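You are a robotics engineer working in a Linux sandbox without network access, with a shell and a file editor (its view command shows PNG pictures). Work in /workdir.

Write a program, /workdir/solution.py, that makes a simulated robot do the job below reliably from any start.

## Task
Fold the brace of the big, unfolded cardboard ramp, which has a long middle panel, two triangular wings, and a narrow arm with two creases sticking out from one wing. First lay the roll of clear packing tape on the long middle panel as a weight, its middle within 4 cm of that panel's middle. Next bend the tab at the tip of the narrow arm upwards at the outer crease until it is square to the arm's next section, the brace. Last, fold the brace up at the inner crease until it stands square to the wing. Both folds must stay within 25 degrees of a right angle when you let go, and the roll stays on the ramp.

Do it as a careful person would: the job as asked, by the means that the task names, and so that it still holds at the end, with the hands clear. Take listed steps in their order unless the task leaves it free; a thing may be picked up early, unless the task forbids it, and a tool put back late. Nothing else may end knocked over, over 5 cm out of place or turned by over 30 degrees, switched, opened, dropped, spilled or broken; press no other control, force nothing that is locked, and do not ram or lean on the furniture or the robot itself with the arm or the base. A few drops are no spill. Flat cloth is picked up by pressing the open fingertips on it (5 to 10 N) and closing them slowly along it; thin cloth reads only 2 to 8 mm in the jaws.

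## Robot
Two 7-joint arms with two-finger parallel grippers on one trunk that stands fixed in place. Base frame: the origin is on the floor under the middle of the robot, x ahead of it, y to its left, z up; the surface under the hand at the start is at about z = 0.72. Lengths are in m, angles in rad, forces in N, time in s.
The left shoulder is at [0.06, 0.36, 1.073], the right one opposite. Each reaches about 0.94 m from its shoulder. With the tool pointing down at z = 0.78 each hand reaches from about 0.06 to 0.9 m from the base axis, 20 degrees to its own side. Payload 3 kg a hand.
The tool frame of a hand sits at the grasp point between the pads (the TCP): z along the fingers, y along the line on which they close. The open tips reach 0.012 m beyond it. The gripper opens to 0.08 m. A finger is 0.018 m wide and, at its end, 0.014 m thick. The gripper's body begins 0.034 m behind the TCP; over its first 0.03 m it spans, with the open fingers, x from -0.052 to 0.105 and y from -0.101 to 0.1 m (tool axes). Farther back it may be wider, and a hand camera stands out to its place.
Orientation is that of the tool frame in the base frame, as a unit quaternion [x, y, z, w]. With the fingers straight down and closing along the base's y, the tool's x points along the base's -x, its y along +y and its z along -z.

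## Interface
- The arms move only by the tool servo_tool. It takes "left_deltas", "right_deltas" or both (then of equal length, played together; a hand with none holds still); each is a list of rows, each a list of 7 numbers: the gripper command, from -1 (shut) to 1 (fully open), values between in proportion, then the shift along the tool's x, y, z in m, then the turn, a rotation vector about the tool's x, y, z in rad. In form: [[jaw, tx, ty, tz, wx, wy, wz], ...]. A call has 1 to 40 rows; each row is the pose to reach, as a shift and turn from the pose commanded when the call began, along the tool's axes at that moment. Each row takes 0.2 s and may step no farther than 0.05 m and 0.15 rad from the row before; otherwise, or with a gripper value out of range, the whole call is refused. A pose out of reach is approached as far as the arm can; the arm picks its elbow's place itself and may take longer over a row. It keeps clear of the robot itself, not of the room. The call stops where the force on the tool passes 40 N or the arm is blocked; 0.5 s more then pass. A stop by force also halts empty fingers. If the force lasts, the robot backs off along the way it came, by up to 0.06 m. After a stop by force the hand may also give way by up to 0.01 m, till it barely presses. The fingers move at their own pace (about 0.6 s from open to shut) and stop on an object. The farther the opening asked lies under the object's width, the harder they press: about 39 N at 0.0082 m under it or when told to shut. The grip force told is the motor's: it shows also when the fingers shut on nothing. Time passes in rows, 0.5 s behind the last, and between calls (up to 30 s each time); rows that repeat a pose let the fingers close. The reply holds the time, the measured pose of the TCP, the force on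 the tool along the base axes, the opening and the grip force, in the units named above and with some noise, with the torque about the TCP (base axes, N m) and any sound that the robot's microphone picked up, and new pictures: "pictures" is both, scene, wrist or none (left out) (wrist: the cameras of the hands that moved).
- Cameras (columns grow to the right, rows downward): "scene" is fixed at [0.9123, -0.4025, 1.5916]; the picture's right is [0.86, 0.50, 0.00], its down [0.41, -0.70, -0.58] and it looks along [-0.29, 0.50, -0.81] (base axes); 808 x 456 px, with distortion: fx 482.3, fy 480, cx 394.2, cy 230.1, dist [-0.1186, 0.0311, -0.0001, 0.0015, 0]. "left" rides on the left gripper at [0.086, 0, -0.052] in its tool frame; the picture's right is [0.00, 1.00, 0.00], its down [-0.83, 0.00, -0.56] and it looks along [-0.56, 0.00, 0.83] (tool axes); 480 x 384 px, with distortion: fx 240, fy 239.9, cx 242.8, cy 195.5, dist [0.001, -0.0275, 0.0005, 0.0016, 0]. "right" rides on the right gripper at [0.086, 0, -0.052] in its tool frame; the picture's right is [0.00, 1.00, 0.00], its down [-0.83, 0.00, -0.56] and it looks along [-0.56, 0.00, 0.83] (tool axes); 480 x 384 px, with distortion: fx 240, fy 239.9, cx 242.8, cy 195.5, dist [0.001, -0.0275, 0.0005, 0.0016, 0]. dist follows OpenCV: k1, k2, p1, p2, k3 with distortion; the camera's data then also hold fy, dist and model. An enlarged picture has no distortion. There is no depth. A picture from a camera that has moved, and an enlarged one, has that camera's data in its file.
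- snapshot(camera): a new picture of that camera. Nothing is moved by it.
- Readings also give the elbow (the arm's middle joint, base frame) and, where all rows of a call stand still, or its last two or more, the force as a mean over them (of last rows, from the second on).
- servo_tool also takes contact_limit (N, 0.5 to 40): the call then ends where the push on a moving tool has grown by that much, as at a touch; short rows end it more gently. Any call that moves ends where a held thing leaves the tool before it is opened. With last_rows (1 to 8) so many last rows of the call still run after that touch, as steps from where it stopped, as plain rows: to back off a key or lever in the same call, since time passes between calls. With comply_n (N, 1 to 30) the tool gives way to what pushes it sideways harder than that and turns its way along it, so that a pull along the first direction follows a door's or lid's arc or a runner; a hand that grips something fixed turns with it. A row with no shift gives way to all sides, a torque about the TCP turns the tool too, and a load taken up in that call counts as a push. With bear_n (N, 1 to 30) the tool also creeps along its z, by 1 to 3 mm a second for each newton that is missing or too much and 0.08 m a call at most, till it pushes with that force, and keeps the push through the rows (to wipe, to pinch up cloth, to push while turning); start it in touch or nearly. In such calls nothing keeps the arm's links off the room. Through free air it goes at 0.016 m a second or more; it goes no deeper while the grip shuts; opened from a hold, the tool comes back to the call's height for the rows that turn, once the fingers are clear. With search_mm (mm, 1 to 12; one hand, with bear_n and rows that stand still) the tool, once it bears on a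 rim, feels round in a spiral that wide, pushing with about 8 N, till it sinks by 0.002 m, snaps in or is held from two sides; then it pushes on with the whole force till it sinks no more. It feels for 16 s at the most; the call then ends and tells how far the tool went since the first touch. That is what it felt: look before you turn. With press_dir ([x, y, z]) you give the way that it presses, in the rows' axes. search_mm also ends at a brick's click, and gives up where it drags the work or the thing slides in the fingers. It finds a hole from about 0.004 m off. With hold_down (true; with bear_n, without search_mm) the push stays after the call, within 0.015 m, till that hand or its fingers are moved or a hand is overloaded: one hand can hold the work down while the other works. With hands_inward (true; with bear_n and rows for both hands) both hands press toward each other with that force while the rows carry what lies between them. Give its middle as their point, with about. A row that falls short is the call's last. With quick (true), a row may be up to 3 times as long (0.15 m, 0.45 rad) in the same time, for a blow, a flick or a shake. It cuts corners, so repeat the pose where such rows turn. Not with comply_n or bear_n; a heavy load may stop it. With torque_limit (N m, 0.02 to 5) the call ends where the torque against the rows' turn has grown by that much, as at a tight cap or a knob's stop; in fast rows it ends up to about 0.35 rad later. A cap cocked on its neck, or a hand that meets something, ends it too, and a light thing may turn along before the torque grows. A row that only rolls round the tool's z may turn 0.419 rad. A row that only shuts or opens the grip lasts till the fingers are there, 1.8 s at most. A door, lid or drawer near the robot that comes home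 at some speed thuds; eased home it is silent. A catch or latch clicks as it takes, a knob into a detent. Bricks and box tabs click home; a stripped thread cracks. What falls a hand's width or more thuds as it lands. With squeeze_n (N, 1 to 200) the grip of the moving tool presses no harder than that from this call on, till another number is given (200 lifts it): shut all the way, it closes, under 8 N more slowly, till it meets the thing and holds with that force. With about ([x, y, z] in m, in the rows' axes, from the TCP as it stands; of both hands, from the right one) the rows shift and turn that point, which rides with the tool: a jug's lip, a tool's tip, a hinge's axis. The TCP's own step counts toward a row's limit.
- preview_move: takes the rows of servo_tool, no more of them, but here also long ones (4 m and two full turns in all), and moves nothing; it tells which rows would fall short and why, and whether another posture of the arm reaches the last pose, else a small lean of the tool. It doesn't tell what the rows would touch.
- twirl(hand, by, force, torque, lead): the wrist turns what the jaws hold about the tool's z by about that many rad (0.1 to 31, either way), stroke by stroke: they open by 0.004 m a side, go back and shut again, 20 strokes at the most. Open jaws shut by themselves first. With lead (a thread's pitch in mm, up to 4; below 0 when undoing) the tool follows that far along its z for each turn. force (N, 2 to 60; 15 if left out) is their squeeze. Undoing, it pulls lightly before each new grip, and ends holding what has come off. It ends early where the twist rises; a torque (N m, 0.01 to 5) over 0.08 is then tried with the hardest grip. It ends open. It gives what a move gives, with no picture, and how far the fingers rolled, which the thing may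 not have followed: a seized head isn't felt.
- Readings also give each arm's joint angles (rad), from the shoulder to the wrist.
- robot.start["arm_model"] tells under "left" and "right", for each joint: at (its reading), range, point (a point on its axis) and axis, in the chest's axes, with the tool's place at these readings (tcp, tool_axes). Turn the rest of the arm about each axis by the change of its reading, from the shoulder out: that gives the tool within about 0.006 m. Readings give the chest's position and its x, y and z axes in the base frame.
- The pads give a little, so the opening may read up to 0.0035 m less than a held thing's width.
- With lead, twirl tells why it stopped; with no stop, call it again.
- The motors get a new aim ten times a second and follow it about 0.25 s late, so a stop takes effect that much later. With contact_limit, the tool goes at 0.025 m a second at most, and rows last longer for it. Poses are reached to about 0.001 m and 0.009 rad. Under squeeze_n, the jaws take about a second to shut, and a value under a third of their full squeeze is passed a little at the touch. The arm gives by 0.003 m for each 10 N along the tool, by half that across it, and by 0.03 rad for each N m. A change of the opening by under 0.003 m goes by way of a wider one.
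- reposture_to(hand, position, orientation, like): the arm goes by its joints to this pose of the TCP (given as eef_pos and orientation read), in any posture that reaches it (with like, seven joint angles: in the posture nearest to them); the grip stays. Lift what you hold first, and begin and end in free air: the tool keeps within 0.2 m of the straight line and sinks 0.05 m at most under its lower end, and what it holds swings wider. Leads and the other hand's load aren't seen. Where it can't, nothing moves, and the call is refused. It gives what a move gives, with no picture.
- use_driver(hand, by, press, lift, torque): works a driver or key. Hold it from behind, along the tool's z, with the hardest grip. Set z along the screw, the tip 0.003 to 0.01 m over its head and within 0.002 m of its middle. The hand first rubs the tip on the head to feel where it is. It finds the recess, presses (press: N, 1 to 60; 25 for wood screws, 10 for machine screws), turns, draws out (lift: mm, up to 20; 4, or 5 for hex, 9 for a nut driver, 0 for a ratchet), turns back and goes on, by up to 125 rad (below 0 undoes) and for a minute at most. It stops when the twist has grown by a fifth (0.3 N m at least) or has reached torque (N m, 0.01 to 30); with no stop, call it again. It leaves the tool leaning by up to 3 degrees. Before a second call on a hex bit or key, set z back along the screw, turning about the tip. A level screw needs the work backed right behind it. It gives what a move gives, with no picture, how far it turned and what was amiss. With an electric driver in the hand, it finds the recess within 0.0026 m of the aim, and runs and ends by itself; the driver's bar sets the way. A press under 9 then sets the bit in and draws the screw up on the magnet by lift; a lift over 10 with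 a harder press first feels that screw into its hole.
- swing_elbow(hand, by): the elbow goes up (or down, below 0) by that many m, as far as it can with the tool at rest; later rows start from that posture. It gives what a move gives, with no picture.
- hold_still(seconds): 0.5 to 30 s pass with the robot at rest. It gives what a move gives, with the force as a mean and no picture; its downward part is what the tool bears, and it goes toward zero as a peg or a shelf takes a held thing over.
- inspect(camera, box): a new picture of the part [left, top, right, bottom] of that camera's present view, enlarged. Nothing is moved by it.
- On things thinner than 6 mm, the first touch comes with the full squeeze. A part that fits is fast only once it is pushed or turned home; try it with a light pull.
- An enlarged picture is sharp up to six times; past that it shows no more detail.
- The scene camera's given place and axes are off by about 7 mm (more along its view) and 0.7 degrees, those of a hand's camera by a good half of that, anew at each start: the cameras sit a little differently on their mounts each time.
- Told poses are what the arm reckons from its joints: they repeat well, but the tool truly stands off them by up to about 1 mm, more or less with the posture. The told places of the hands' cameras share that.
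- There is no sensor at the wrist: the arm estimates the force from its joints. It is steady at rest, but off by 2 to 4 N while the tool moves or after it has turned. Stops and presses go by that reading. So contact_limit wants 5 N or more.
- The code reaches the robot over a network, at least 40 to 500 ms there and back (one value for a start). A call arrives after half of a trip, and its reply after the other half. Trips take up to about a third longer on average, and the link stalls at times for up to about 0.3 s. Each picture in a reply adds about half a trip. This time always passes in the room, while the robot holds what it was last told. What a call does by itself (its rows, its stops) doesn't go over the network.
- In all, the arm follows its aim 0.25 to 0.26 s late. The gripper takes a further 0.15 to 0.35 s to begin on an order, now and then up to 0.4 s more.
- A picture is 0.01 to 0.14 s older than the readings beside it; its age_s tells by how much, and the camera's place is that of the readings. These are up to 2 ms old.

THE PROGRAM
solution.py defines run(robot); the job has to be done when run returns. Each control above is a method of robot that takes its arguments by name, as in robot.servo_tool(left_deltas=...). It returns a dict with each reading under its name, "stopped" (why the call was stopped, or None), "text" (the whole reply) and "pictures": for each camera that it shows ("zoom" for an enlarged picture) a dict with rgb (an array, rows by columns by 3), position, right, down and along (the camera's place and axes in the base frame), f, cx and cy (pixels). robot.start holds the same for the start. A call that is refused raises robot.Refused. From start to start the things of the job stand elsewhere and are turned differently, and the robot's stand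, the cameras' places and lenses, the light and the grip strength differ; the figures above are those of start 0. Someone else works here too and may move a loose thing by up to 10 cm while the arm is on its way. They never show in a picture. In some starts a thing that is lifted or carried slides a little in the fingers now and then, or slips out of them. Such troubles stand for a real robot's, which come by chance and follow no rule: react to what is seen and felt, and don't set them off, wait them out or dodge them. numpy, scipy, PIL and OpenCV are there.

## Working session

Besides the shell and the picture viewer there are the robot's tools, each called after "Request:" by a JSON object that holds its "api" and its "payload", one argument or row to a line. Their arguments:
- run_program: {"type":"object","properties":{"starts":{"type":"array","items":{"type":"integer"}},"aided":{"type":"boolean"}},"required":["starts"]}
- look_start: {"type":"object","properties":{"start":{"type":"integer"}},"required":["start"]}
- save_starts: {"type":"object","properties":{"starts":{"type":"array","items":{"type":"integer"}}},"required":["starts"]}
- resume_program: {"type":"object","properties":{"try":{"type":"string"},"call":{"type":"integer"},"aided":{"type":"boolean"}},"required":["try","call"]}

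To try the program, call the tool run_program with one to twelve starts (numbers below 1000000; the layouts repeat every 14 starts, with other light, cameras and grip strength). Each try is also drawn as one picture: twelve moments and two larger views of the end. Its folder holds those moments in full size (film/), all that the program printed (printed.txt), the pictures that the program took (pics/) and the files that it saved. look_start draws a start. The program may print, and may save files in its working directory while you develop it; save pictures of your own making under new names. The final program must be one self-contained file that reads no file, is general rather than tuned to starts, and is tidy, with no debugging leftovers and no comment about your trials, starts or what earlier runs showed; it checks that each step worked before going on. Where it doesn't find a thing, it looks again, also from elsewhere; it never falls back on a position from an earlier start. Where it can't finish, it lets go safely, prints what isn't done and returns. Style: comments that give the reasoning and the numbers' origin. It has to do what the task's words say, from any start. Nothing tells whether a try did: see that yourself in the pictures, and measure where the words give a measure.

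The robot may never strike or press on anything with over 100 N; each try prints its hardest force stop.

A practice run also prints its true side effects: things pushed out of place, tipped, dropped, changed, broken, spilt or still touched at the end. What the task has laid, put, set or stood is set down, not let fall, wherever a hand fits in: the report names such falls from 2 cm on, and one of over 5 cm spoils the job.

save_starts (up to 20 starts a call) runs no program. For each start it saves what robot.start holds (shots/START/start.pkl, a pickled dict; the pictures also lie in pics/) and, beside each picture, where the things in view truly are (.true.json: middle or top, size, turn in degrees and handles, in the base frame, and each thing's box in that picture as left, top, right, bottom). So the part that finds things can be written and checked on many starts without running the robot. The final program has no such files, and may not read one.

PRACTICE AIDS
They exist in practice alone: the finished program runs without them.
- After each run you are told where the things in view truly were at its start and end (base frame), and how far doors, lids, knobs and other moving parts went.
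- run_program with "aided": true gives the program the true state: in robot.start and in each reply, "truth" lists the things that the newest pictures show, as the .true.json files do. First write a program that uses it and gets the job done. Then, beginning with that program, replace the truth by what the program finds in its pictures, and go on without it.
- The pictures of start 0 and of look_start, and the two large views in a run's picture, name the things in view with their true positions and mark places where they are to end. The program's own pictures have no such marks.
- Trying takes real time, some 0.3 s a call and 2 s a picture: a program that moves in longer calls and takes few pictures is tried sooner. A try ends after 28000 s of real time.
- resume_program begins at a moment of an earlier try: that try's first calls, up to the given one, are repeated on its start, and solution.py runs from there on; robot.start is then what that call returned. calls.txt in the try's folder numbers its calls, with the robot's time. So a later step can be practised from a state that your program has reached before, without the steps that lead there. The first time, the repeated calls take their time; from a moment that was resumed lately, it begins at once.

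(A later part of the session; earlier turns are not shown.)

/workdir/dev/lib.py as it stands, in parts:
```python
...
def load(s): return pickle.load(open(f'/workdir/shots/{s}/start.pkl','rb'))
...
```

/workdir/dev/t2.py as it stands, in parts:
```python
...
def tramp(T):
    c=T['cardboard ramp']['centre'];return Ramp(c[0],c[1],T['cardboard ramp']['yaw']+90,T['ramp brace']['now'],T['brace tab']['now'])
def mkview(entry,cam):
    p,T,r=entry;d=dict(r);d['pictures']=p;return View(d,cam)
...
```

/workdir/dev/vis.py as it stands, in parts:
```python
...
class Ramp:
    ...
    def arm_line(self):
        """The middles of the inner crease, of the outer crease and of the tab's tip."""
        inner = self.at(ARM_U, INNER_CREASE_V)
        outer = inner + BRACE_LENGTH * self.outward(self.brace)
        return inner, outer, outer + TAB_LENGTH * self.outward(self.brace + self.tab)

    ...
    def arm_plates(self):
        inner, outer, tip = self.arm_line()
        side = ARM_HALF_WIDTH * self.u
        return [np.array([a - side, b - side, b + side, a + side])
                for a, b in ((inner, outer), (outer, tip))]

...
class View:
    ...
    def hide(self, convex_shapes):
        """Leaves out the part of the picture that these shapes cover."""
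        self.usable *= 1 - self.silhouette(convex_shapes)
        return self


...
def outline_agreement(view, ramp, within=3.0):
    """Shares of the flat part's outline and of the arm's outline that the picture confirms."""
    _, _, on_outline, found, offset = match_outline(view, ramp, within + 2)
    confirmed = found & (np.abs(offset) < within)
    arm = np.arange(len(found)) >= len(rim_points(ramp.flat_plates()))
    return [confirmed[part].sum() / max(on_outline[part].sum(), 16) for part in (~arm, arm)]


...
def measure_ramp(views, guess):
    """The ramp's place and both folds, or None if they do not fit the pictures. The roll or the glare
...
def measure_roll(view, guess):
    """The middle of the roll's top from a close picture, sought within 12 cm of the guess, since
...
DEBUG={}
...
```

View /workdir/dev/o.png

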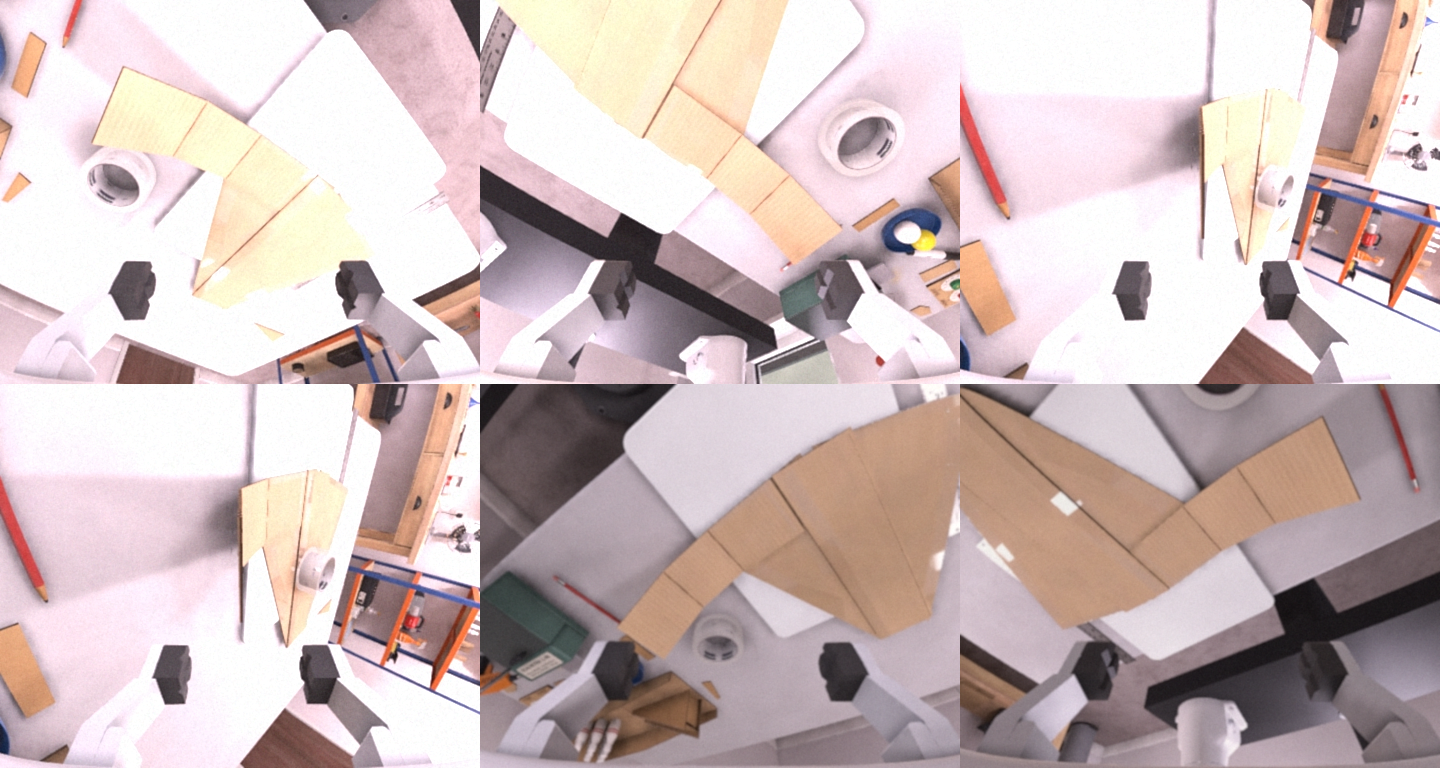

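```bash
cd /workdir/dev; cat > t12.py <<'E'
import glob,json,numpy as np,cv2,sys
from PIL import Image
def stats(f):
    rgb=np.array(Image.open(f).convert('RGB')).astype(np.float32)
    b=cv2.GaussianBlur(rgb,(0,0),0.8)
    w=(b[...,0]-b[...,2])/(b[...,0]+b[...,2]+10)
    n=np.percentile(w,20)
    return np.median(rgb.mean(2)),(rgb.max(2)>=254).mean(),n,np.percentile(w,80)-n,np.percentile(w,90)-n,np.percentile(w,95)-n
for d in sorted(glob.glob('../runs/01[034]_*')):
    for cam in('left','right'):
        fs=sorted(glob.glob(f'{d}/pics/*_{cam}.png'))[1:3]
        print(d[8:],cam,*[np.round(stats(f),2) for f in fs])
E
python3 t12.py; cat ../runs/014_start211/pics/066_right.json; ls ../shots; ls
```

```text
010_start12 left [ 1.3867e+02  9.0000e-02 -4.0000e-02  2.0000e-01  2.2000e-01  2.3000e-01] [ 1.37e+02  4.00e-02 -3.00e-02  1.80e-01  2.00e-01  2.10e-01]
010_start12 right [ 1.1933e+02  0.0000e+00 -5.0000e-02  1.5000e-01  2.2000e-01  2.3000e-01] [ 1.2633e+02  0.0000e+00 -5.0000e-02  2.0000e-01  2.2000e-01  2.3000e-01]
010_start2 left [ 1.4333e+02  1.0000e-02 -4.0000e-02  1.9000e-01  2.0000e-01  2.1000e-01] [ 1.3867e+02  0.0000e+00 -4.0000e-02  1.8000e-01  1.9000e-01  2.0000e-01]
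010_start2 right [ 1.63e+02  1.20e-01 -3.00e-02  8.00e-02  1.90e-01  2.00e-01] [ 1.4333e+02  1.0000e-02 -3.0000e-02  1.7000e-01  1.9000e-01  2.0000e-01]
010_start3 left [ 1.1067e+02  0.0000e+00 -4.0000e-02  2.0000e-01  2.3000e-01  2.4000e-01] [ 1.2367e+02  0.0000e+00 -4.0000e-02  1.9000e-01  2.0000e-01  2.1000e-01]
010_start3 right [ 1.4367e+02  2.0000e-02 -4.0000e-02  1.4000e-01  2.0000e-01  2.2000e-01] [ 1.4467e+02  1.0000e-02 -4.0000e-02  1.7000e-01  2.0000e-01  2.2000e-01]
010_start5 left [106.     0.    -0.11   0.2    0.21   0.22] [ 1.2267e+02  1.0000e-02 -1.2000e-01  1.9000e-01  2.1000e-01  2.1000e-01]
010_start5 right [ 1.3967e+02  7.0000e-02 -1.0000e-01  1.4000e-01  2.0000e-01  2.1000e-01] [ 1.2867e+02  2.0000e-02 -1.1000e-01  1.9000e-01  2.0000e-01  2.1000e-01]
010_start6 left [ 1.47e+02  0.00e+00 -6.00e-02  1.80e-01  1.90e-01  2.00e-01] [ 1.4667e+02  0.0000e+00 -6.0000e-02  1.8000e-01  1.9000e-01  1.9000e-01]
010_start6 right [ 1.6267e+02  0.0000e+00 -4.0000e-02  1.1000e-01  1.8000e-01  1.9000e-01] [ 1.62e+02  0.00e+00 -4.00e-02  1.70e-01  1.90e-01  1.90e-01]
010_start7 left [ 1.3633e+02  0.0000e+00 -5.0000e-02  2.0000e-01  2.1000e-01  2.2000e-01] [ 1.3967e+02  0.0000e+00 -5.0000e-02  1.9000e-01  2.0000e-01  2.1000e-01]
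010_start7 right [ 1.6033e+02  3.0000e-02 -1.0000e-02  1.4000e-01  2.0000e-01  2.1000e-01] [ 1.4667e+02  0.0000e+00 -2.0000e-02  1.7000e-01  1.9000e-01  2.0000e-01]
013_start0 left [1.4667e+02 1.0000e-02 2.0000e-02 1.9000e-01 2.1000e-01 2.2000e-01] [1.4033e+02 0.0000e+00 2.0000e-02 1.9000e-01 2.1000e-01 2.1000e-01]
013_start0 right [ 1.3733e+02  0.0000e+00 -3.0000e-02  1.4000e-01  2.1000e-01  2.2000e-01] [ 1.3e+02  0.0e+00 -3.0e-02  1.8e-01  2.1e-01  2.2e-01]
013_start1 left [ 1.29e+02  0.00e+00 -3.00e-02  2.00e-01  2.10e-01  2.20e-01] [ 1.2167e+02  0.0000e+00 -3.0000e-02  1.9000e-01  2.1000e-01  2.1000e-01]
013_start1 right [ 1.38e+02  0.00e+00 -4.00e-02  1.20e-01  1.90e-01  2.00e-01] [ 1.35e+02  0.00e+00 -4.00e-02  1.70e-01  2.00e-01  2.00e-01]
013_start12 left [ 1.39e+02  1.00e-01 -3.00e-02  2.00e-01  2.20e-01  2.30e-01] [ 1.37e+02  4.00e-02 -3.00e-02  1.80e-01  2.00e-01  2.10e-01]
013_start12 right [ 1.1933e+02  0.0000e+00 -5.0000e-02  1.5000e-01  2.2000e-01  2.3000e-01] [ 1.2633e+02  0.0000e+00 -5.0000e-02  2.0000e-01  2.2000e-01  2.3000e-01]
013_start8 left [ 9.067e+01  0.000e+00 -2.000e-02  2.100e-01  2.200e-01  2.200e-01] [ 9.6e+01  0.0e+00 -1.0e-02  1.9e-01  2.1e-01  2.1e-01]
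013_start8 right [114.33   0.     0.     0.13   0.21   0.22] [120.     0.     0.     0.19   0.2    0.21]
014_start200 left [ 1.7033e+02  2.0000e-02 -2.0000e-02  1.8000e-01  1.9000e-01  2.0000e-01] [ 1.6567e+02  2.0000e-02 -2.0000e-02  1.8000e-01  1.8000e-01  1.9000e-01]
014_start200 right [ 1.8167e+02  0.0000e+00 -1.0000e-02  1.3000e-01  1.8000e-01  1.9000e-01] [ 1.7e+02  0.0e+00 -2.0e-02  1.7e-01  1.8e-01  1.9e-01]
014_start201 left [ 1.43e+02  0.00e+00 -7.00e-02  2.00e-01  2.10e-01  2.20e-01] [ 1.4367e+02  0.0000e+00 -6.0000e-02  1.9000e-01  2.0000e-01  2.1000e-01]
014_start201 right [ 1.5567e+02  1.0000e-02 -5.0000e-02  1.4000e-01  2.0000e-01  2.1000e-01] [ 1.5133e+02  1.0000e-02 -6.0000e-02  1.8000e-01  2.0000e-01  2.0000e-01]
014_start202 left [ 1.5333e+02  0.0000e+00 -2.0000e-02  1.9000e-01  2.0000e-01  2.1000e-01] [ 1.5867e+02  1.0000e-02 -2.0000e-02  1.8000e-01  1.9000e-01  2.0000e-01]
014_start202 right [ 1.5867e+02  0.0000e+00 -1.0000e-02  1.0000e-01  1.9000e-01  2.0000e-01] [ 1.5267e+02  0.0000e+00 -1.0000e-02  1.7000e-01  1.9000e-01  1.9000e-01]
014_start203 left [ 1.5e+02  7.0e-02 -8.0e-02  1.9e-01  2.0e-01  2.1e-01] [ 1.4e+02  2.0e-02 -8.0e-02  1.9e-01  2.0e-01  2.1e-01]
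014_start203 right [ 1.42e+02  2.00e-02 -8.00e-02  1.40e-01  2.00e-01  2.10e-01] [ 1.5167e+02  8.0000e-02 -9.0000e-02  1.8000e-01  2.0000e-01  2.0000e-01]
014_start204 left [ 1.6433e+02  8.0000e-02 -4.0000e-02  1.8000e-01  1.9000e-01  2.0000e-01] [ 1.5467e+02  4.0000e-02 -4.0000e-02  1.8000e-01  1.9000e-01  1.9000e-01]
014_start204 right [ 1.25e+02  0.00e+00 -1.00e-02  1.40e-01  2.00e-01  2.10e-01] [ 1.49e+02  0.00e+00 -1.00e-02  1.70e-01  1.80e-01  1.90e-01]
014_start205 left [ 1.29e+02  0.00e+00 -6.00e-02  2.00e-01  2.10e-01  2.20e-01] [ 1.36e+02  1.00e-02 -6.00e-02  1.90e-01  2.00e-01  2.10e-01]
014_start205 right [ 1.4933e+02  1.0000e-02 -8.0000e-02  1.0000e-01  1.9000e-01  2.0000e-01] [ 1.45e+02  2.00e-02 -9.00e-02  1.60e-01  2.00e-01  2.00e-01]
014_start206 left [ 1.1933e+02  0.0000e+00 -3.0000e-02  2.0000e-01  2.1000e-01  2.2000e-01] [ 1.3067e+02  0.0000e+00 -2.0000e-02  1.9000e-01  2.1000e-01  2.1000e-01]
014_start206 right [ 1.39e+02  0.00e+00 -3.00e-02  1.50e-01  2.00e-01  2.10e-01] [ 1.4133e+02  4.0000e-02 -3.0000e-02  1.9000e-01  2.1000e-01  2.1000e-01]
014_start207 left [ 1.3033e+02  0.0000e+00 -6.0000e-02  2.0000e-01  2.1000e-01  2.2000e-01] [ 1.3167e+02  0.0000e+00 -7.0000e-02  1.9000e-01  2.1000e-01  2.1000e-01]
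014_start207 right [ 1.3433e+02  0.0000e+00 -5.0000e-02  1.2000e-01  2.0000e-01  2.1000e-01] [ 1.3033e+02  0.0000e+00 -5.0000e-02  1.8000e-01  2.0000e-01  2.1000e-01]
014_start208 left [ 1.4233e+02  0.0000e+00 -4.0000e-02  1.9000e-01  2.0000e-01  2.1000e-01] [ 1.8033e+02  7.0000e-02 -4.0000e-02  1.7000e-01  1.8000e-01  1.9000e-01]
014_start208 right [ 1.63e+02  0.00e+00 -3.00e-02  1.40e-01  1.90e-01  2.00e-01] [ 1.5467e+02  0.0000e+00 -3.0000e-02  1.7000e-01  1.9000e-01  1.9000e-01]
014_start209 left [1.18e+02 0.00e+00 1.00e-02 2.20e-01 2.30e-01 2.40e-01] [ 1.4167e+02  2.0000e-02 -0.0000e+00  2.0000e-01  2.3000e-01  2.3000e-01]
014_start209 right [1.0967e+02 0.0000e+00 3.0000e-02 1.2000e-01 2.2000e-01 2.3000e-01] [1.2567e+02 0.0000e+00 2.0000e-02 1.9000e-01 2.2000e-01 2.3000e-01]
014_start210 left [ 1.1867e+02  0.0000e+00 -3.0000e-02  1.8000e-01  1.9000e-01  2.0000e-01] [ 1.4033e+02  0.0000e+00 -3.0000e-02  1.8000e-01  1.9000e-01  1.9000e-01]
014_start210 right [ 1.4767e+02  0.0000e+00 -2.0000e-02  1.3000e-01  2.0000e-01  2.1000e-01] [ 1.77e+02  1.30e-01 -2.00e-02  1.70e-01  1.80e-01  1.90e-01]
014_start211 left [1.56e+02 0.00e+00 1.00e-02 1.90e-01 2.00e-01 2.00e-01] [1.5267e+02 0.0000e+00 1.0000e-02 1.8000e-01 1.9000e-01 1.9000e-01]
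014_start211 right [ 2.4633e+02  5.7000e-01 -0.0000e+00  7.0000e-02  1.0000e-01  1.4000e-01] [2.29e+02 4.20e-01 0.00e+00 8.00e-02 1.20e-01 1.40e-01]
{"position": [0.4629, -0.2339, 0.9412], "right": [-0.0741, 0.6361, 0.768], "down": [0.9116, -0.269, 0.3108], "along": [0.4043, 0.7231, -0.56], "f": 240.0, "cx": 242.8, "cy": 195.5, "fy": 239.9, "dist": [0.001, -0.0275, 0.0005, 0.0016, 0], "model": "radial", "age_s": 0.021}0
1
10
100
101
102
103
104
105
106
107
108
109
11
110
111
112
113
12
13
2
3
4
5
6
7
8
9
900014
900015
900016
900017
900018
900019
a.png
b.png
ba.py
base.py
c1.py
e1.py
e2.py
final.sh
k1.py
k2.py
k3.py
k4.py
kin.py
l.txt
lib.py
mk.sh
mont.py
o.png
p1_head.py
p2_vis.py
p3_move.py
p4_job.py
p5_dev.py
r.txt
r1.py
sheet.py
sheet0.png
sheet1.png
sheet2.png
sheet3.png
show.py
showlog.py
t1.py
t10.py
t11.py
t12.py
t2.py
t3.py
t4.py
t5.py
t6.py
t7.py
t7b.py
t8.pkl
t8.py
t8b.py
t9.py
tr.sh
vis.py
vis0.py
```

```bash
cd /workdir; python3 -c "
from PIL import Image
import glob,numpy as np
fs=['runs/014_start211/pics/000_right.png','shots/1/pics/000_right.png','runs/014_start211/pics/023_right.png','runs/014_start211/pics/025_right.png','runs/014_start211/pics/035_right.png','runs/014_start211/pics/085_right.png']
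ims=[Image.open(f) for f in fs]
W=Image.new('RGB',(480*3,384*2))
for i,m in enumerate(ims): W.paste(m,(480*(i%3),384*(i//3)))
W.save('dev/o.png')
for d in sorted(glob.glob('shots/*'))+sorted(glob.glob('runs/014*')):
    print(d[-12:],end=' ')
    for c in ('scene','left','right'):
        a=np.array(Image.open(d+'/pics/000_'+c+'.png').convert('RGB'))
        print('%3d %.2f |'%(np.median(a.mean(2)),(a.max(2)>=254).mean()),end=' ')
    print()
"
```

```text
shots/0 157 0.06 | 157 0.01 | 118 0.00 | 
shots/1 132 0.00 | 123 0.00 | 130 0.01 | 
shots/10 128 0.01 | 122 0.00 | 103 0.00 | 
shots/100 133 0.05 | 135 0.04 | 137 0.08 | 
shots/101 133 0.00 | 141 0.00 | 124 0.00 | 
shots/102 154 0.00 | 174 0.11 | 125 0.01 | 
shots/103 125 0.02 | 119 0.00 | 129 0.03 | 
shots/104 137 0.02 | 141 0.00 | 139 0.03 | 
shots/105 153 0.01 | 149 0.00 | 153 0.00 | 
shots/106 150 0.08 | 119 0.00 | 107 0.00 | 
shots/107 116 0.00 | 123 0.00 | 109 0.00 | 
shots/108 128 0.00 | 147 0.03 | 161 0.09 | 
shots/109 138 0.00 | 130 0.00 | 142 0.01 | 
shots/11 150 0.02 | 153 0.08 | 135 0.02 | 
shots/110 142 0.00 | 164 0.03 | 159 0.06 | 
shots/111 111 0.01 | 111 0.00 | 103 0.00 | 
shots/112 159 0.02 | 184 0.17 | 141 0.06 | 
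shots/113 185 0.04 | 164 0.00 | 166 0.02 | 
shots/12 173 0.12 | 144 0.07 | 136 0.03 | 
shots/13 125 0.02 | 134 0.01 | 110 0.00 | 
shots/2 163 0.05 | 141 0.00 | 160 0.07 | 
shots/3 118 0.00 | 126 0.00 | 139 0.03 | 
shots/4 161 0.11 | 171 0.03 | 103 0.00 | 
shots/5 113 0.00 | 112 0.00 | 121 0.02 | 
shots/6 170 0.01 | 169 0.00 | 161 0.00 | 
shots/7 151 0.01 | 134 0.00 | 149 0.03 | 
shots/8 131 0.01 |  96 0.00 | 119 0.00 | 
shots/9 147 0.02 | 135 0.01 | 118 0.00 | 
shots/900014 121 0.00 | 116 0.00 | 139 0.01 | 
shots/900015 151 0.02 | 137 0.00 | 133 0.00 | 
shots/900016 167 0.05 | 145 0.00 | 152 0.00 | 
shots/900017 162 0.04 | 148 0.00 | 156 0.00 | 
shots/900018 163 0.02 | 161 0.07 | 147 0.00 | 
shots/900019 172 0.04 | 158 0.00 | 169 0.05 | 
014_start200 147 0.00 | 189 0.15 | 132 0.00 | 
014_start201 150 0.02 | 137 0.00 | 140 0.00 | 
014_start202 144 0.00 | 153 0.00 | 143 0.00 | 
014_start203 127 0.00 | 147 0.02 | 131 0.02 | 
014_start204 157 0.00 | 171 0.10 | 136 0.00 | 
014_start205 134 0.00 | 132 0.01 | 120 0.00 | 
014_start206 115 0.00 | 133 0.00 | 136 0.00 | 
014_start207 132 0.01 | 135 0.01 | 140 0.07 | 
014_start208 168 0.00 | 162 0.00 | 150 0.00 | 
014_start209 119 0.00 | 125 0.00 | 107 0.02 | 
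014_start210 164 0.00 | 147 0.00 | 138 0.02 | 
014_start211 174 0.01 | 154 0.00 | 228 0.37 | 
```

View /workdir/dev/o.png

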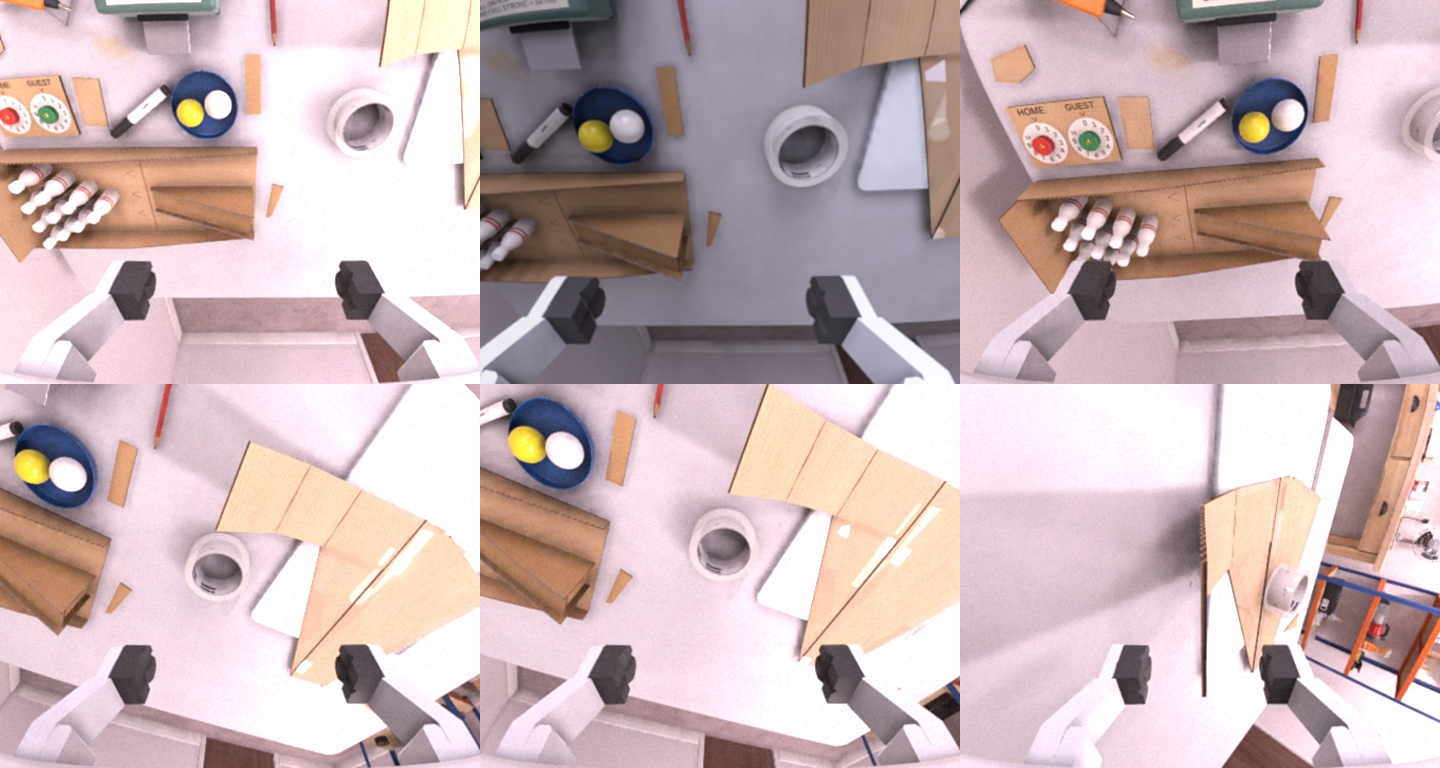

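```bash
cd /workdir/dev; cat t10.py; echo ------; cat t9.py; echo -----; cat t8.py | head -50; ls ../runs/*/log.pkl; nproc; sed -n 1,60p ../runs/013_start0/trace.txt | cut -c1-170
```

```text
from vis import *
from t2 import *
import re,glob
cases=[]
for f in sorted(glob.glob('../runs/0[01][019]_*/trace.txt')):
    last=None
    for l in open(f):
        m=re.search(r'pic(\d+) TRUTH',l)
        if m:last=int(m[1])
        m=re.search(r'survey.*(\[\[.*\]\])',l)
        if m: cases.append((eval(m[1])[1][0],f[:-10],last))
ims=[];seen=set()
for a,run,i in sorted(cases):
    if run in seen: continue
    seen.add(run)
    L=pickle.load(open(run+'/log.pkl','rb'));cam=list(L[i][0])[0];V=[mkview(L[j],cam) for j in(i-1,i)]
    r=measure_ramp(V,tramp(L[i][1]));im=draw(L[i],cam,V[1],[],z=1).copy()
    t,n,on,found,off=match_outline(V[1],r,5)
    for p,o,f_,d in zip(V[1].project(rim_points(r.plates())),on,found,off):
        if o: cv2.circle(im,tuple(int(round(x)) for x in p),2,(0,255,0) if f_ and abs(d)<3 else (0,0,255),-1)
    cv2.putText(im,f'{run[8:]} {i} {a}',(5,18),0,.6,(0,255,255),2);ims.append(im)
    if len(ims)==3:break
cv2.imwrite('o.png',np.hstack(ims))
------
from vis import *
from t2 import *
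ims=[]
for a in sys.argv[1:]:
    run,i=a.split(':');e=pickle.load(open(f'../runs/{run}/log.pkl','rb'))[int(i)];cam=list(e[0])[0];V=mkview(e,cam)
    im=draw(e,cam,V,[],z=1).copy()
    for k,p in enumerate(find_roll([V],count=2)):
        c=V.project(p);cv2.putText(im,str(k),tuple(int(x) for x in c),0,.5,(0,0,255),1)
    cv2.putText(im,a,(5,18),0,.6,(0,255,255),2);ims.append(im)
while len(ims)%3: ims.append(ims[0]*0)
cv2.imwrite('o.png',np.vstack([np.hstack(ims[i:i+3]) for i in range(0,len(ims),3)]))
-----
# true and false rolls: features of every candidate that passes the rim fit
from vis import *
from t2 import *
import glob,vis
from multiprocessing import Pool
def feats(V,f,pic):
    rot=Rotation.from_rotvec([*DEBUG['roll'][2],0])
    lens=np.array([[V.focal[0],0,V.centre[0]],[0,V.focal[1],V.centre[1]],[0,0,1]])
    rgb=cv2.GaussianBlur(cv2.undistort(pic['rgb'].astype(np.float32),lens,np.array(pic['dist'],float)),(0,0),.8)
    w=(rgb[...,0]-rgb[...,2])/(rgb[...,0]+rgb[...,2]+10);w=w-np.percentile(w[V.usable>0],20)
    def ring(r,im): 
        p=V.project(f+rot.apply(r*CIRCLE))[None];return read(im,p)[0],read(V.usable,p)[0]>.99
    top,u=ring(ROLL_WALL+.001,V.light);out,uo=ring(ROLL_OUTER+.004,V.light);wi,ui=ring(.036,w);wt,_=ring(ROLL_WALL+.001,w)
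    if (u&uo).sum()<3 or ui.sum()<3: return [0]*6
    m=u&uo
    return np.median((top-out)[m]),np.median(np.abs(top-out)[m]),np.median(top[u])-np.median(V.light[V.usable>0]),np.median(wi[ui]),np.median(np.abs(top[u]-np.median(top[u]))),np.median(wt[u])
def job(run):
    L=pickle.load(open(run+'/log.pkl','rb'));out=[]
    for i,e in enumerate(L):
        for cam in e[0]:
            if cam=='scene' or e[2][cam+'_width']<.04 or 'packing tape roll' not in e[1]: continue
            V=mkview(e,cam);t=np.array(e[1]['packing tape roll']['centre'])+[0,0,.024]
            p0,R0=tool_pose(e[2],cam)
            for k,p in enumerate(find_roll([V],count=6)):
                if np.linalg.norm(p-V.position)>.55: continue
                f=fit_roll(V,p)
                if f is None: continue
                out.append((run[8:],i,int(np.linalg.norm((f-t)[:2])<.02),np.linalg.norm(f-V.position),*DEBUG['roll'][:2],f[2],np.degrees(np.hypot(*DEBUG['roll'][2])),p0[2],*feats(V,f,e[0][cam])))
    return out
R=sum(Pool(2).map(job,[f[:-8] for f in sorted(glob.glob('../runs/0[01][0189]_*/log.pkl'))]),[])
pickle.dump(R,open('t8.pkl','wb'))
../runs/005_start4/log.pkl
../runs/005_start5/log.pkl
../runs/006_start8/log.pkl
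../runs/007_start8/log.pkl
../runs/008_start1/log.pkl
../runs/008_start10/log.pkl
../runs/008_start12/log.pkl
../runs/008_start7/log.pkl
../runs/008_start9/log.pkl
../runs/009_start0/log.pkl
../runs/009_start1/log.pkl
../runs/009_start12/log.pkl
../runs/009_start4/log.pkl
../runs/009_start7/log.pkl
../runs/010_start12/log.pkl
../runs/010_start2/log.pkl
../runs/010_start3/log.pkl
../runs/010_start5/log.pkl
../runs/010_start6/log.pkl
../runs/010_start7/log.pkl
../runs/011_start11/log.pkl
../runs/011_start4/log.pkl
../runs/011_start8/log.pkl
../runs/012_start10/log.pkl
../runs/012_start13/log.pkl
../runs/012_start9/log.pkl
../runs/013_start0/log.pkl
../runs/013_start1/log.pkl
../runs/013_start12/log.pkl
../runs/013_start8/log.pkl
2
      #0 pic0 TRUTH [0.755, 0.212, 0.736] 7.0 br 16.8 tab 24.0 wing None roll [0.817, -0.09, 0.744] 0 tail None
      #1 repos right t3 [0.4396, -0.4396, 1.03] [-0.3 -0.4  0.1  2.6  0.1  1.  -0.1] w 0.08 F [1.0, -1.8, 1.4] 
      #2 repos left t4 [0.5433, 0.0657, 1.0303] [ 0.6  0.1 -0.   2.1  0.   1.   0. ] w 0.08 F [-1.8, 0.9, 0.4] 
      #3 pic1 TRUTH [0.755, 0.212, 0.736] 7.0 br 16.8 tab 24.0 wing 0.0 roll [0.817, -0.09, 0.744] 0 tail None
      #4 repos left t9 [0.6801, -0.0168, 1.0298] [ 0.4  0.6  0.2  1.3 -0.1  1.2 -3.1] w 0.08 F [-2.2, 2.6, -0.2] 
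      #5 pic2 TRUTH [0.755, 0.212, 0.736] 7.0 br 16.8 tab 24.0 wing 0.0 roll [0.817, -0.09, 0.744] 0 tail 0.0
   survey left [ 0.7533  0.2113  7.3341 18.0798 22.2473] [[0.96, 0.99], [1.0, 1.0]] [ 3.1 -0.1 -1.5  2.3 -0.7  1.2]
      #6 repos left t15 [0.4397, 0.4398, 1.0302] [-0.3 -0.4  0.1  2.6  0.1  0.9 -0. ] w 0.08 F [1.1, -2.3, 1.0] 
      #7 repos right t18 [0.5497, -0.0232, 1.0303] [ 0.5  0.2  0.1  2.  -0.   1.   0. ] w 0.08 F [2.9, 0.3, 1.1] 
      #8 pic3 TRUTH [0.755, 0.212, 0.736] 7.0 br 16.8 tab 24.0 wing 0.0 roll [0.817, -0.09, 0.744] 0 tail 0.0
      #9 repos right t23 [0.6816, 0.0677, 1.03] [ 0.5  0.7  0.2  1.1 -0.1  1.3 -3.1] w 0.08 F [-0.9, 1.5, 2.4] 
      #10 pic4 TRUTH [0.755, 0.212, 0.736] 7.0 br 16.8 tab 24.0 wing 0.0 roll [0.817, -0.09, 0.744] 0 tail 0.0
   survey right [ 0.757   0.2107  6.7443 17.8253 22.6019] [[0.98, 1.0], [0.74, 0.99]] [-2.  -0.   1.3  2.4  3.8  1.6]
      #11 pic5 TRUTH [0.755, 0.212, 0.736] 7.0 br 16.8 tab 24.0 wing 0.0 roll [0.817, -0.09, 0.744] 0 tail 0.0
      #12 repos right t29 [0.7411, -0.1171, 1.0298] [ 0.4  0.6 -0.   1.3  0.   1.2 -0. ] w 0.08 F [2.8, 3.2, 0.3] 
      #13 pic6 TRUTH [0.755, 0.212, 0.736] 7.0 br 16.8 tab 24.0 wing 0.0 roll [0.817, -0.09, 0.744] 0 tail 0.0
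   roll [ 0.816 -0.09   0.768] [ 0.8206 -0.0901  0.7638] (72, 72, array([0.0336, 0.0031]))
Roll 30.7 cm from the panel's middle, tab at 23, brace at 18 degrees.
   grip right 180 -1 10 0 (-0.05, -0.085) [0.052 0.017 0.063]
      #14 repos right t35 [0.7609, -0.0664, 1.0297] [ 0.2  0.8  0.3  1.  -0.2  1.4 -3.1] w 0.08 F [1.2, 2.5, 0.8] 
      #15 servo right t37 [0.8058, -0.0472, 0.8128] [ 0.3  1.1  0.2  1.  -0.3  0.8 -3. ] w 0.048 F [1.1, 4.2, 0.9] 
      #16 pic7 TRUTH [0.755, 0.212, 0.736] 7.0 br 16.8 tab 24.0 wing 0.0 roll [0.817, -0.09, 0.744] 0 tail 0.0
   hover [ 0.8168 -0.0906  0.7684] (54, 54, array([0.0041, 0.0046]))
      #17 servo right t41 [0.8008, -0.0474, 0.7553] [ 0.3  1.2  0.2  1.  -0.3  0.8 -3. ] w 0.048 F [0.2, -0.8, 2.1] 
      #18 servo right t42 [0.8009, -0.0474, 0.7554] [ 0.3  1.2  0.2  1.  -0.3  0.8 -3. ] w 0.0152 F [1.3, -0.5, -0.5] 
      #19 servo right t44 [0.8015, -0.0484, 0.8021] [ 0.3  1.1  0.2  1.1 -0.3  0.8 -3. ] w 0.0152 F [-0.2, -1.8, -1.9] 
      #20 pic8 TRUTH [0.755, 0.212, 0.736] 7.0 br 16.8 tab 24.0 wing 0.0 roll [0.817, -0.09, 0.79] 0 tail -0.0
   PROBE [-1.3832 44.4208 11.9204] tilt 0 bottom 0.766 w 0.0152
      #21 servo right t47 [0.6905, 0.1568, 0.8015] [ 0.5  1.2  0.3  1.  -0.3  0.9 -2.9] w 0.0152 F [2.3, -2.2, -3.3] 
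      #22 pic9 TRUTH [0.755, 0.212, 0.736] 7.0 br 16.8 tab 24.0 wing 0.0 roll [0.717, 0.121, 0.789] 0 tail -0.0
   PROBE [-1.9188 44.5064 12.4756] tilt 0 bottom 0.765 w 0.0152
      #23 servo right t51 [0.6904, 0.1577, 0.7738] [ 0.5  1.3  0.3  0.9 -0.4  0.8 -2.9] w 0.0152 F [0.2, -0.4, 1.1] stopped in row 15 (right hand): the force on the tool 
      #24 servo right t53 [0.6904, 0.1578, 0.7738] [ 0.5  1.3  0.3  0.9 -0.4  0.8 -2.9] w 0.0482 F [0.3, -1.6, -0.4] 
      #25 servo right t55 [0.6471, 0.1217, 1.0298] [ 0.5  0.8  0.4  1.  -0.3  1.4 -3. ] w 0.0482 F [2.4, 0.5, -0.5] 
      #26 repos right t60 [0.5514, -0.0223, 1.0296] [ 0.6  0.2 -0.   1.9  0.   1.  -0. ] w 0.0482 F [1.4, -2.1, -2.6] 
      #27 servo right t62 [0.5515, -0.0223, 1.0295] [ 0.6  0.2 -0.   1.9  0.   1.  -0. ] w 0.08 F [0.5, -2.4, -1.5] 
      #28 pic10 TRUTH [0.755, 0.212, 0.736] 7.0 br 16.7 tab 24.0 wing 0.0 roll [0.718, 0.121, 0.761] 2 tail -0.1
      #29 repos right t67 [0.6831, 0.0678, 1.0298] [ 0.5  0.8  0.2  1.1 -0.1  1.3 -3.1] w 0.08 F [-0.7, 2.1, -1.2] 
      #30 pic11 TRUTH [0.755, 0.212, 0.736] 7.0 br 16.7 tab 24.0 wing 0.0 roll [0.718, 0.121, 0.761] 2 tail -0.1
   survey right [ 0.7569  0.2104  6.7722 17.7647 22.6068] [[0.98, 1.0], [0.74, 0.99]] [-2.3  0.4  0.7  1.7  3.2  1. ]
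      #31 pic12 TRUTH [0.755, 0.212, 0.736] 7.0 br 16.7 tab 24.0 wing 0.0 roll [0.718, 0.121, 0.761] 2 tail -0.1
      #32 repos right t73 [0.6536, 0.0731, 1.0295] [ 0.6  0.6 -0.   1.2  0.   1.3 -0. ] w 0.08 F [-0.1, -3.3, 0.0] 
      #33 pic13 TRUTH [0.755, 0.212, 0.736] 7.0 br 16.7 tab 24.0 wing 0.0 roll [0.718, 0.121, 0.761] 2 tail -0.1
   roll [0.718 0.12  0.786] [0.7212 0.1206 0.7822] (71, 72, array([0.0657, 0.0281]))
Roll 9.7 cm from the panel's middle, tab at 23, brace at 18 degrees.
   grip left 0 -1 0 0 (0.0, 0.0) [0.038 0.086 0.   ]
      #34 repos right t77 [0.4398, -0.4404, 1.0301] [-0.3 -0.4  0.1  2.6  0.1  0.9 -0.1] w 0.08 F [4.1, -2.1, -1.2] 
      #35 repos left t79 [0.7062, 0.078, 1.0302] [ 0.4  0.5  0.   1.4 -0.   1.2  0. ] w 0.08 F [-2.0, 0.8, 0.8] 
      #36 servo left t81 [0.7058, 0.0777, 0.8299] [ 0.4  0.8  0.   1.6 -0.   0.8  0.1] w 0.048 F [-0.1, -0.1, 0.9] 
      #37 pic14 TRUTH [0.755, 0.212, 0.736] 7.0 br 16.7 tab 24.0 wing 0.0 roll [0.718, 0.121, 0.761] 2 tail -0.1
   hover [0.7169 0.1201 0.7875] (58, 58, array([0.0349, 0.0041]))
      #38 servo left t85 [0.7015, 0.078, 0.776] [ 0.4  0.9  0.   1.5 -0.   0.7  0.1] w 0.048 F [0.7, 0.2, 0.1] 
      #39 servo left t87 [0.702, 0.0785, 0.776] [ 0.4  0.9  0.   1.5 -0.   0.7  0.1] w 0.0142 F [0.5, -1.1, -0.2] 
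      #40 servo left t88 [0.7012, 0.0776, 0.8016] [ 0.4  0.8  0.   1.6 -0.   0.8  0.1] w 0.0142 F [-0.5, 0.4, -3.5] 
      #41 pic15 TRUTH [0.755, 0.212, 0.736] 7.0 br 16.7 tab 23.9 wing 0.0 roll [0.716, 0.12, 0.785] 1 tail 0.0
   PROBE [ 0.5864 44.9588 16.4536] tilt 1 bottom 0.759 w 0.0142
      #42 servo left t90 [0.7469, 0.1665, 0.8023] [ 0.3  0.9 -0.   1.5  0.   0.8  0.1] w 0.0142 F [0.1, -0.7, -2.3] 
      #43 pic16 TRUTH [0.755, 0.212, 0.736] 7.0 br 16.7 tab 23.9 wing 0.0 roll [0.757, 0.21, 0.786] 1 tail 0.0
   PROBE [-0.8443 44.7414 16.0449] tilt 1 bottom 0.761 w 0.0142
      #44 servo left t93 [0.7473, 0.1659, 0.7787] [ 0.3  0.9 -0.   1.5  0.   0.8  0.1] w 0.0142 F [-1.2, 1.0, 1.7] stopped in row 12 (left hand): the force on the tool ch
```

```bash
cd /workdir/dev; cat t2.py | head -40; grep -n "DEBUG\|print('   " p[1-4]*.py; sed -n 60,130p ../runs/013_start0/trace.txt | grep -v '#' | cut -c1-170; cat final.sh
```

```text
from vis import *
import pickle,time,sys
np.set_printoptions(precision=4,suppress=True,linewidth=200)
def tramp(T):
    c=T['cardboard ramp']['centre'];return Ramp(c[0],c[1],T['cardboard ramp']['yaw']+90,T['ramp brace']['now'],T['brace tab']['now'])
def mkview(entry,cam):
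    p,T,r=entry;d=dict(r);d['pictures']=p;return View(d,cam)
def draw(entry,cam,V,ramps,z=2):
    p=entry[0][cam]
    lens=np.array([[V.focal[0],0,V.centre[0]],[0,V.focal[1],V.centre[1]],[0,0,1]])
    im=cv2.undistort(p['rgb'],lens,np.array(p['dist'],float))[:,:,::-1]
    im=cv2.resize(im,None,fx=z,fy=z,interpolation=cv2.INTER_CUBIC)
    for r,col in zip(ramps,[(0,255,0),(0,0,255),(255,0,0)]):
        if r is None: continue
        for pl in r.plates():
            cv2.polylines(im,[np.round(((V.project(pl)+.5)*z-.5)*8).astype(np.int32)],True,col,1,cv2.LINE_AA,shift=3)
    return im
if __name__=='__main__':
  ims=[]
  for run in('005_start4','005_start5'):
    L=pickle.load(open(f'../runs/{run}/log.pkl','rb'))
    for i in [1,2,3,4,5,6,14,15,16,29,30,31,32,33,34]:
        cam=list(L[i][0])[0];V=mkview(L[i],cam);t=tramp(L[i][1]);t0=time.time()
        m=measure_ramp(V,Ramp(t.x+.015,t.y-.012,t.yaw+2))
        print(run,i,cam,np.round(DEBUG['agree'],2),None if m is None else np.array([m.x-t.x,m.y-t.y,m.yaw-t.yaw,m.brace-t.brace,m.tab-t.tab]),'%.1f'%(time.time()-t0))
        if run=='005_start4' and i in(3,6,16,31): ims.append(draw(L[i],cam,V,[t,m]))
  cv2.imwrite('o.png',np.vstack([np.hstack(ims[:2]),np.hstack(ims[2:])]))
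p2_vis.py:116:    DEBUG['ramp']=best_score
p2_vis.py:196:    DEBUG['agree']=[outline_agreement(view, ramp) for view in views]
p2_vis.py:239:    DEBUG['places']=sorted(places, key=lambda place: -place[0])
p2_vis.py:274:    DEBUG['roll']=(confirmed,in_view.sum(),state[3:])
p3_move.py:214:        DEBUG[grip,rest]=(room,reach,overhang)
p4_job.py:46:                print('   survey',self.hand.name,ramp and np.array(astuple(ramp)),np.round(DEBUG['agree'],2).tolist(),(views[0].mount*1e3).round(1))
p4_job.py:58:                print('   roll',place,self.roll,DEBUG.get('roll'))
p4_job.py:70:        print('   grip',grip.hand.name,grip.spin,grip.wall,grip.lean,grip.cant,rest,np.round(DEBUG[grip,rest],3))
p4_job.py:90:        print('   hover',top,DEBUG.get('roll'))
p4_job.py:106:        print('   still',outline_agreement(view, self.ramp, within=12))
   survey left [ 0.7537  0.2114  7.3034 17.6835 22.3661] [[0.95, 0.99], [1.0, 1.0]] [ 2.8 -0.2 -1.3  3.  -0.9  0.7]
   roll [0.756 0.212 0.786] [0.7566 0.2092 0.7881] (69, 72, array([0.0043, 0.0537]))
Roll 0.4 cm from the panel's middle, tab at 22, brace at 18 degrees.
   still [0.9504950495049505, 1.0]
   still [0.9310344827586207, 1.0]
   survey right [ 0.7558  0.209   6.9462 18.7535 89.3623] [[0.98, 0.98], [0.74, 0.98]] [-1.1 -2.4  5.4  9.6  3.9  2.4]
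   roll [0.756 0.208 0.786] [0.7607 0.2123 0.7792] (72, 72, array([0.0164, 0.0217]))
Roll 0.6 cm from the panel's middle, tab at 89, brace at 19 degrees.
   still [1.0, 1.0]
   still [1.0, 1.0]
   survey left [ 0.754   0.2071  7.3213 84.9242 86.1769] [[0.96, 1.0], [1.0, 0.98]] [ 3.5 -1.9 -0.6  6.  -0.5  1.5]
   roll [0.756 0.206 0.786] [0.758  0.2055 0.7865] (69, 72, array([0.0057, 0.0357]))
Roll 0.4 cm from the panel's middle, tab at 86, brace at 85 degrees.
Done.
cd /workdir/dev; cat p1_head.py p2_vis.py p3_move.py p4_job.py > vis0.py; cat vis0.py p5_dev.py > vis.py
grep -v -e 'DEBUG' -e "print('   " -e '\.probe(' vis0.py | python3 -c "
import sys,re
s=re.sub(r'\n{4,}','\n\n\n',sys.stdin.read());open('../solution.py','w').write(s.rstrip()+'\n')"
python3 -m pyflakes ../solution.py 2>/dev/null; python3 -c "import ast;ast.parse(open('../solution.py').read())"; wc ../solution.py; awk 'length>120{print FILENAME": "FNR" long"}' ../solution.py
```

```bash
cd /workdir/dev; cp p2_vis.py p2_vis.bak; cat > t13.py <<'E'
# vision under overexposure: brighten logged pictures till their unclipped median is the target
from vis import *
from t2 import *
import re,glob,collections
from multiprocessing import Pool
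def bright(e,cam,target):
    p=dict(e[0][cam]);a=p['rgb'].astype(np.float32)
    if target: p['rgb']=np.clip(a*target/np.median(a.mean(2)),0,255).astype(np.uint8)
    return mkview(({cam:p},e[1],e[2]),cam)
def job(run):
    L=pickle.load(open(run+'/log.pkl','rb'));out=[];last=None
    for l in open(run+'/trace.txt'):
        m=re.search(r'pic(\d+) TRUTH',l)
        if m:last=int(m[1]);continue
        kind=l.split()[0]
        if not l.startswith('   ') or kind not in('survey','roll','hover','still') or 'None' in l: continue
        e=L[last];cam=list(e[0])[0];t=tramp(e[1])
        for target in TARGETS:
            if kind=='survey':
                V=[bright(L[j],cam,target) for j in(last-1,last)];r=measure_ramp(V,replace(t,x=t.x+.004,y=t.y-.003))
                a=np.array(DEBUG['agree']);err=None if r is None else np.linalg.norm(r.arm_line()[2]-t.arm_line()[2])
                out.append((kind,target,err,min(a[:,0].mean(),a[:,1].min()),run,last))
            elif kind=='still':
                a=min(outline_agreement(bright(e,cam,target),t,within=12));out.append((kind,target,0 if a>.5 else None,a,run,last))
            else:
                top=np.array(e[1]['packing tape roll']['centre'])+[0,0,.024]
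                f=measure_roll(bright(e,cam,target).hide(t.arm_plates() if kind=='roll' else []),top+[.004,.003,0])
                out.append((kind,target,None if f is None else np.linalg.norm((f-top)[:2]),1,run,last))
    return out
TARGETS=[int(a) for a in sys.argv[1:]]
R=sum(Pool(2).map(job,[f[:-8] for f in sorted(glob.glob('../runs/01[03]_*/log.pkl'))]),[])
pickle.dump(R,open('t13.pkl','wb'))
for kind in('survey','still','roll','hover'):
    for target in TARGETS:
        r=[x for x in R if x[:2]==(kind,target)];ok=[x[2] for x in r if x[2] is not None] or [0]
        print(kind,target,'n',len(r),'none',sum(x[2] is None for x in r),'err mm med %.1f max %.1f'%(np.median(ok)*1e3,max(ok)*1e3),'agree p10 %.2f'%np.percentile([x[3] for x in r],10))
E
export OMP_NUM_THREADS=1; time python3 t13.py 0 220 245 270
```

```text
survey 0 n 71 none 0 err mm med 1.9 max 7.2 agree p10 0.86
survey 220 n 71 none 19 err mm med 2.6 max 6.7 agree p10 0.37
survey 245 n 71 none 57 err mm med 3.4 max 5.1 agree p10 0.03
survey 270 n 71 none 71 err mm med 0.0 max 0.0 agree p10 0.00
still 0 n 28 none 2 err mm med 0.0 max 0.0 agree p10 0.68
still 220 n 28 none 7 err mm med 0.0 max 0.0 agree p10 0.38
still 245 n 28 none 9 err mm med 0.0 max 0.0 agree p10 0.24
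still 270 n 28 none 24 err mm med 0.0 max 0.0 agree p10 0.06
roll 0 n 61 none 0 err mm med 5.3 max 9.8 agree p10 1.00
roll 220 n 61 none 0 err mm med 5.4 max 11.3 agree p10 1.00
roll 245 n 61 none 3 err mm med 5.4 max 13.5 agree p10 1.00
roll 270 n 61 none 10 err mm med 6.9 max 16.6 agree p10 1.00
hover 0 n 31 none 1 err mm med 2.9 max 10.0 agree p10 1.00
hover 220 n 31 none 1 err mm med 3.1 max 10.0 agree p10 1.00
hover 245 n 31 none 1 err mm med 3.4 max 10.0 agree p10 1.00
hover 270 n 31 none 3 err mm med 3.9 max 10.1 agree p10 1.00
real	1m20.127s
user	2m11.504s
sys	0m1.304s
```

```bash
cd /workdir/dev; python3 - <<'E'
from PIL import Image
import numpy as np,cv2
for f,pts in (('010_right',[(140,110),(210,140),(290,200),(300,260),(230,230),(330,120),(60,250),(150,30),(200,190)]),('066_right',[(260,130),(280,130),(300,130),(320,130),(270,60),(150,200),(150,50),(255,220)]),('003_left',[(300,120),(380,150),(250,60),(100,200)])):
    a=cv2.GaussianBlur(np.array(Image.open(f'../runs/014_start211/pics/{f}.png').convert('RGB')),(0,0),2)
    print(f,[tuple(int(v) for v in a[y,x]) for x,y in pts])
E
sed -n 1,30p p2_vis.py
```

```text
010_right [(254, 252, 212), (253, 251, 213), (249, 223, 191), (254, 253, 215), (253, 226, 193), (254, 254, 254), (253, 254, 254), (254, 239, 250), (253, 253, 253)]
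066_right [(254, 254, 224), (254, 254, 223), (250, 239, 215), (254, 254, 228), (254, 254, 254), (254, 254, 254), (254, 254, 254), (254, 254, 254)]
003_left [(192, 153, 130), (182, 144, 118), (223, 212, 221), (156, 142, 149)]

# ---------------------------------------------------------------------------------------- seeing

class View:
    """One picture, freed of lens distortion, and the maps that the finders read from it."""

    def __init__(self, reply, camera, mount=np.zeros(6)):
        picture = reply["pictures"][camera]
        self.told_position = np.array(picture["position"])
        self.told_axes = np.array([picture["right"], picture["down"], picture["along"]])
        self.remount(mount)
        self.focal = np.array([picture["f"], picture.get("fy", picture["f"])])
        self.centre = np.array([picture["cx"], picture["cy"]])
        lens = np.array([[self.focal[0], 0, self.centre[0]], [0, self.focal[1], self.centre[1]], [0, 0, 1]])
        distortion = np.array(picture.get("dist", np.zeros(5)), float)
        rgb = cv2.undistort(picture["rgb"].astype(np.float32), lens, distortion)
        self.shape = rgb.shape[:2]
        self.usable = (cv2.undistort(np.ones(self.shape, np.float32), lens, distortion) > 0.99).astype(np.float32)
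        if camera != "scene":
            self.hide(finger_hulls(reply, camera))
        # Brightness as a logarithm, so that an edge is as strong in shade as in sun.
        self.light = cv2.GaussianBlur(np.log(rgb.mean(axis=2) + 10), (0, 0), 0.7)
        # Red over blue tells card from the grey table and the white board in any light: card lies
        # 0.14 or more above them. They also give the camera's colour cast, as the picture's low end.
        rgb = cv2.GaussianBlur(rgb, (0, 0), 0.8)
        warmth = (rgb[..., 0] - rgb[..., 2]) / (rgb[..., 0] + rgb[..., 2] + 10)
        neutral = np.percentile(warmth[self.usable > 0], 20)
        self.card = np.clip((warmth - neutral - 0.04) / 0.14, 0, 1).astype(np.float32)

    def remount(self, mount):
```

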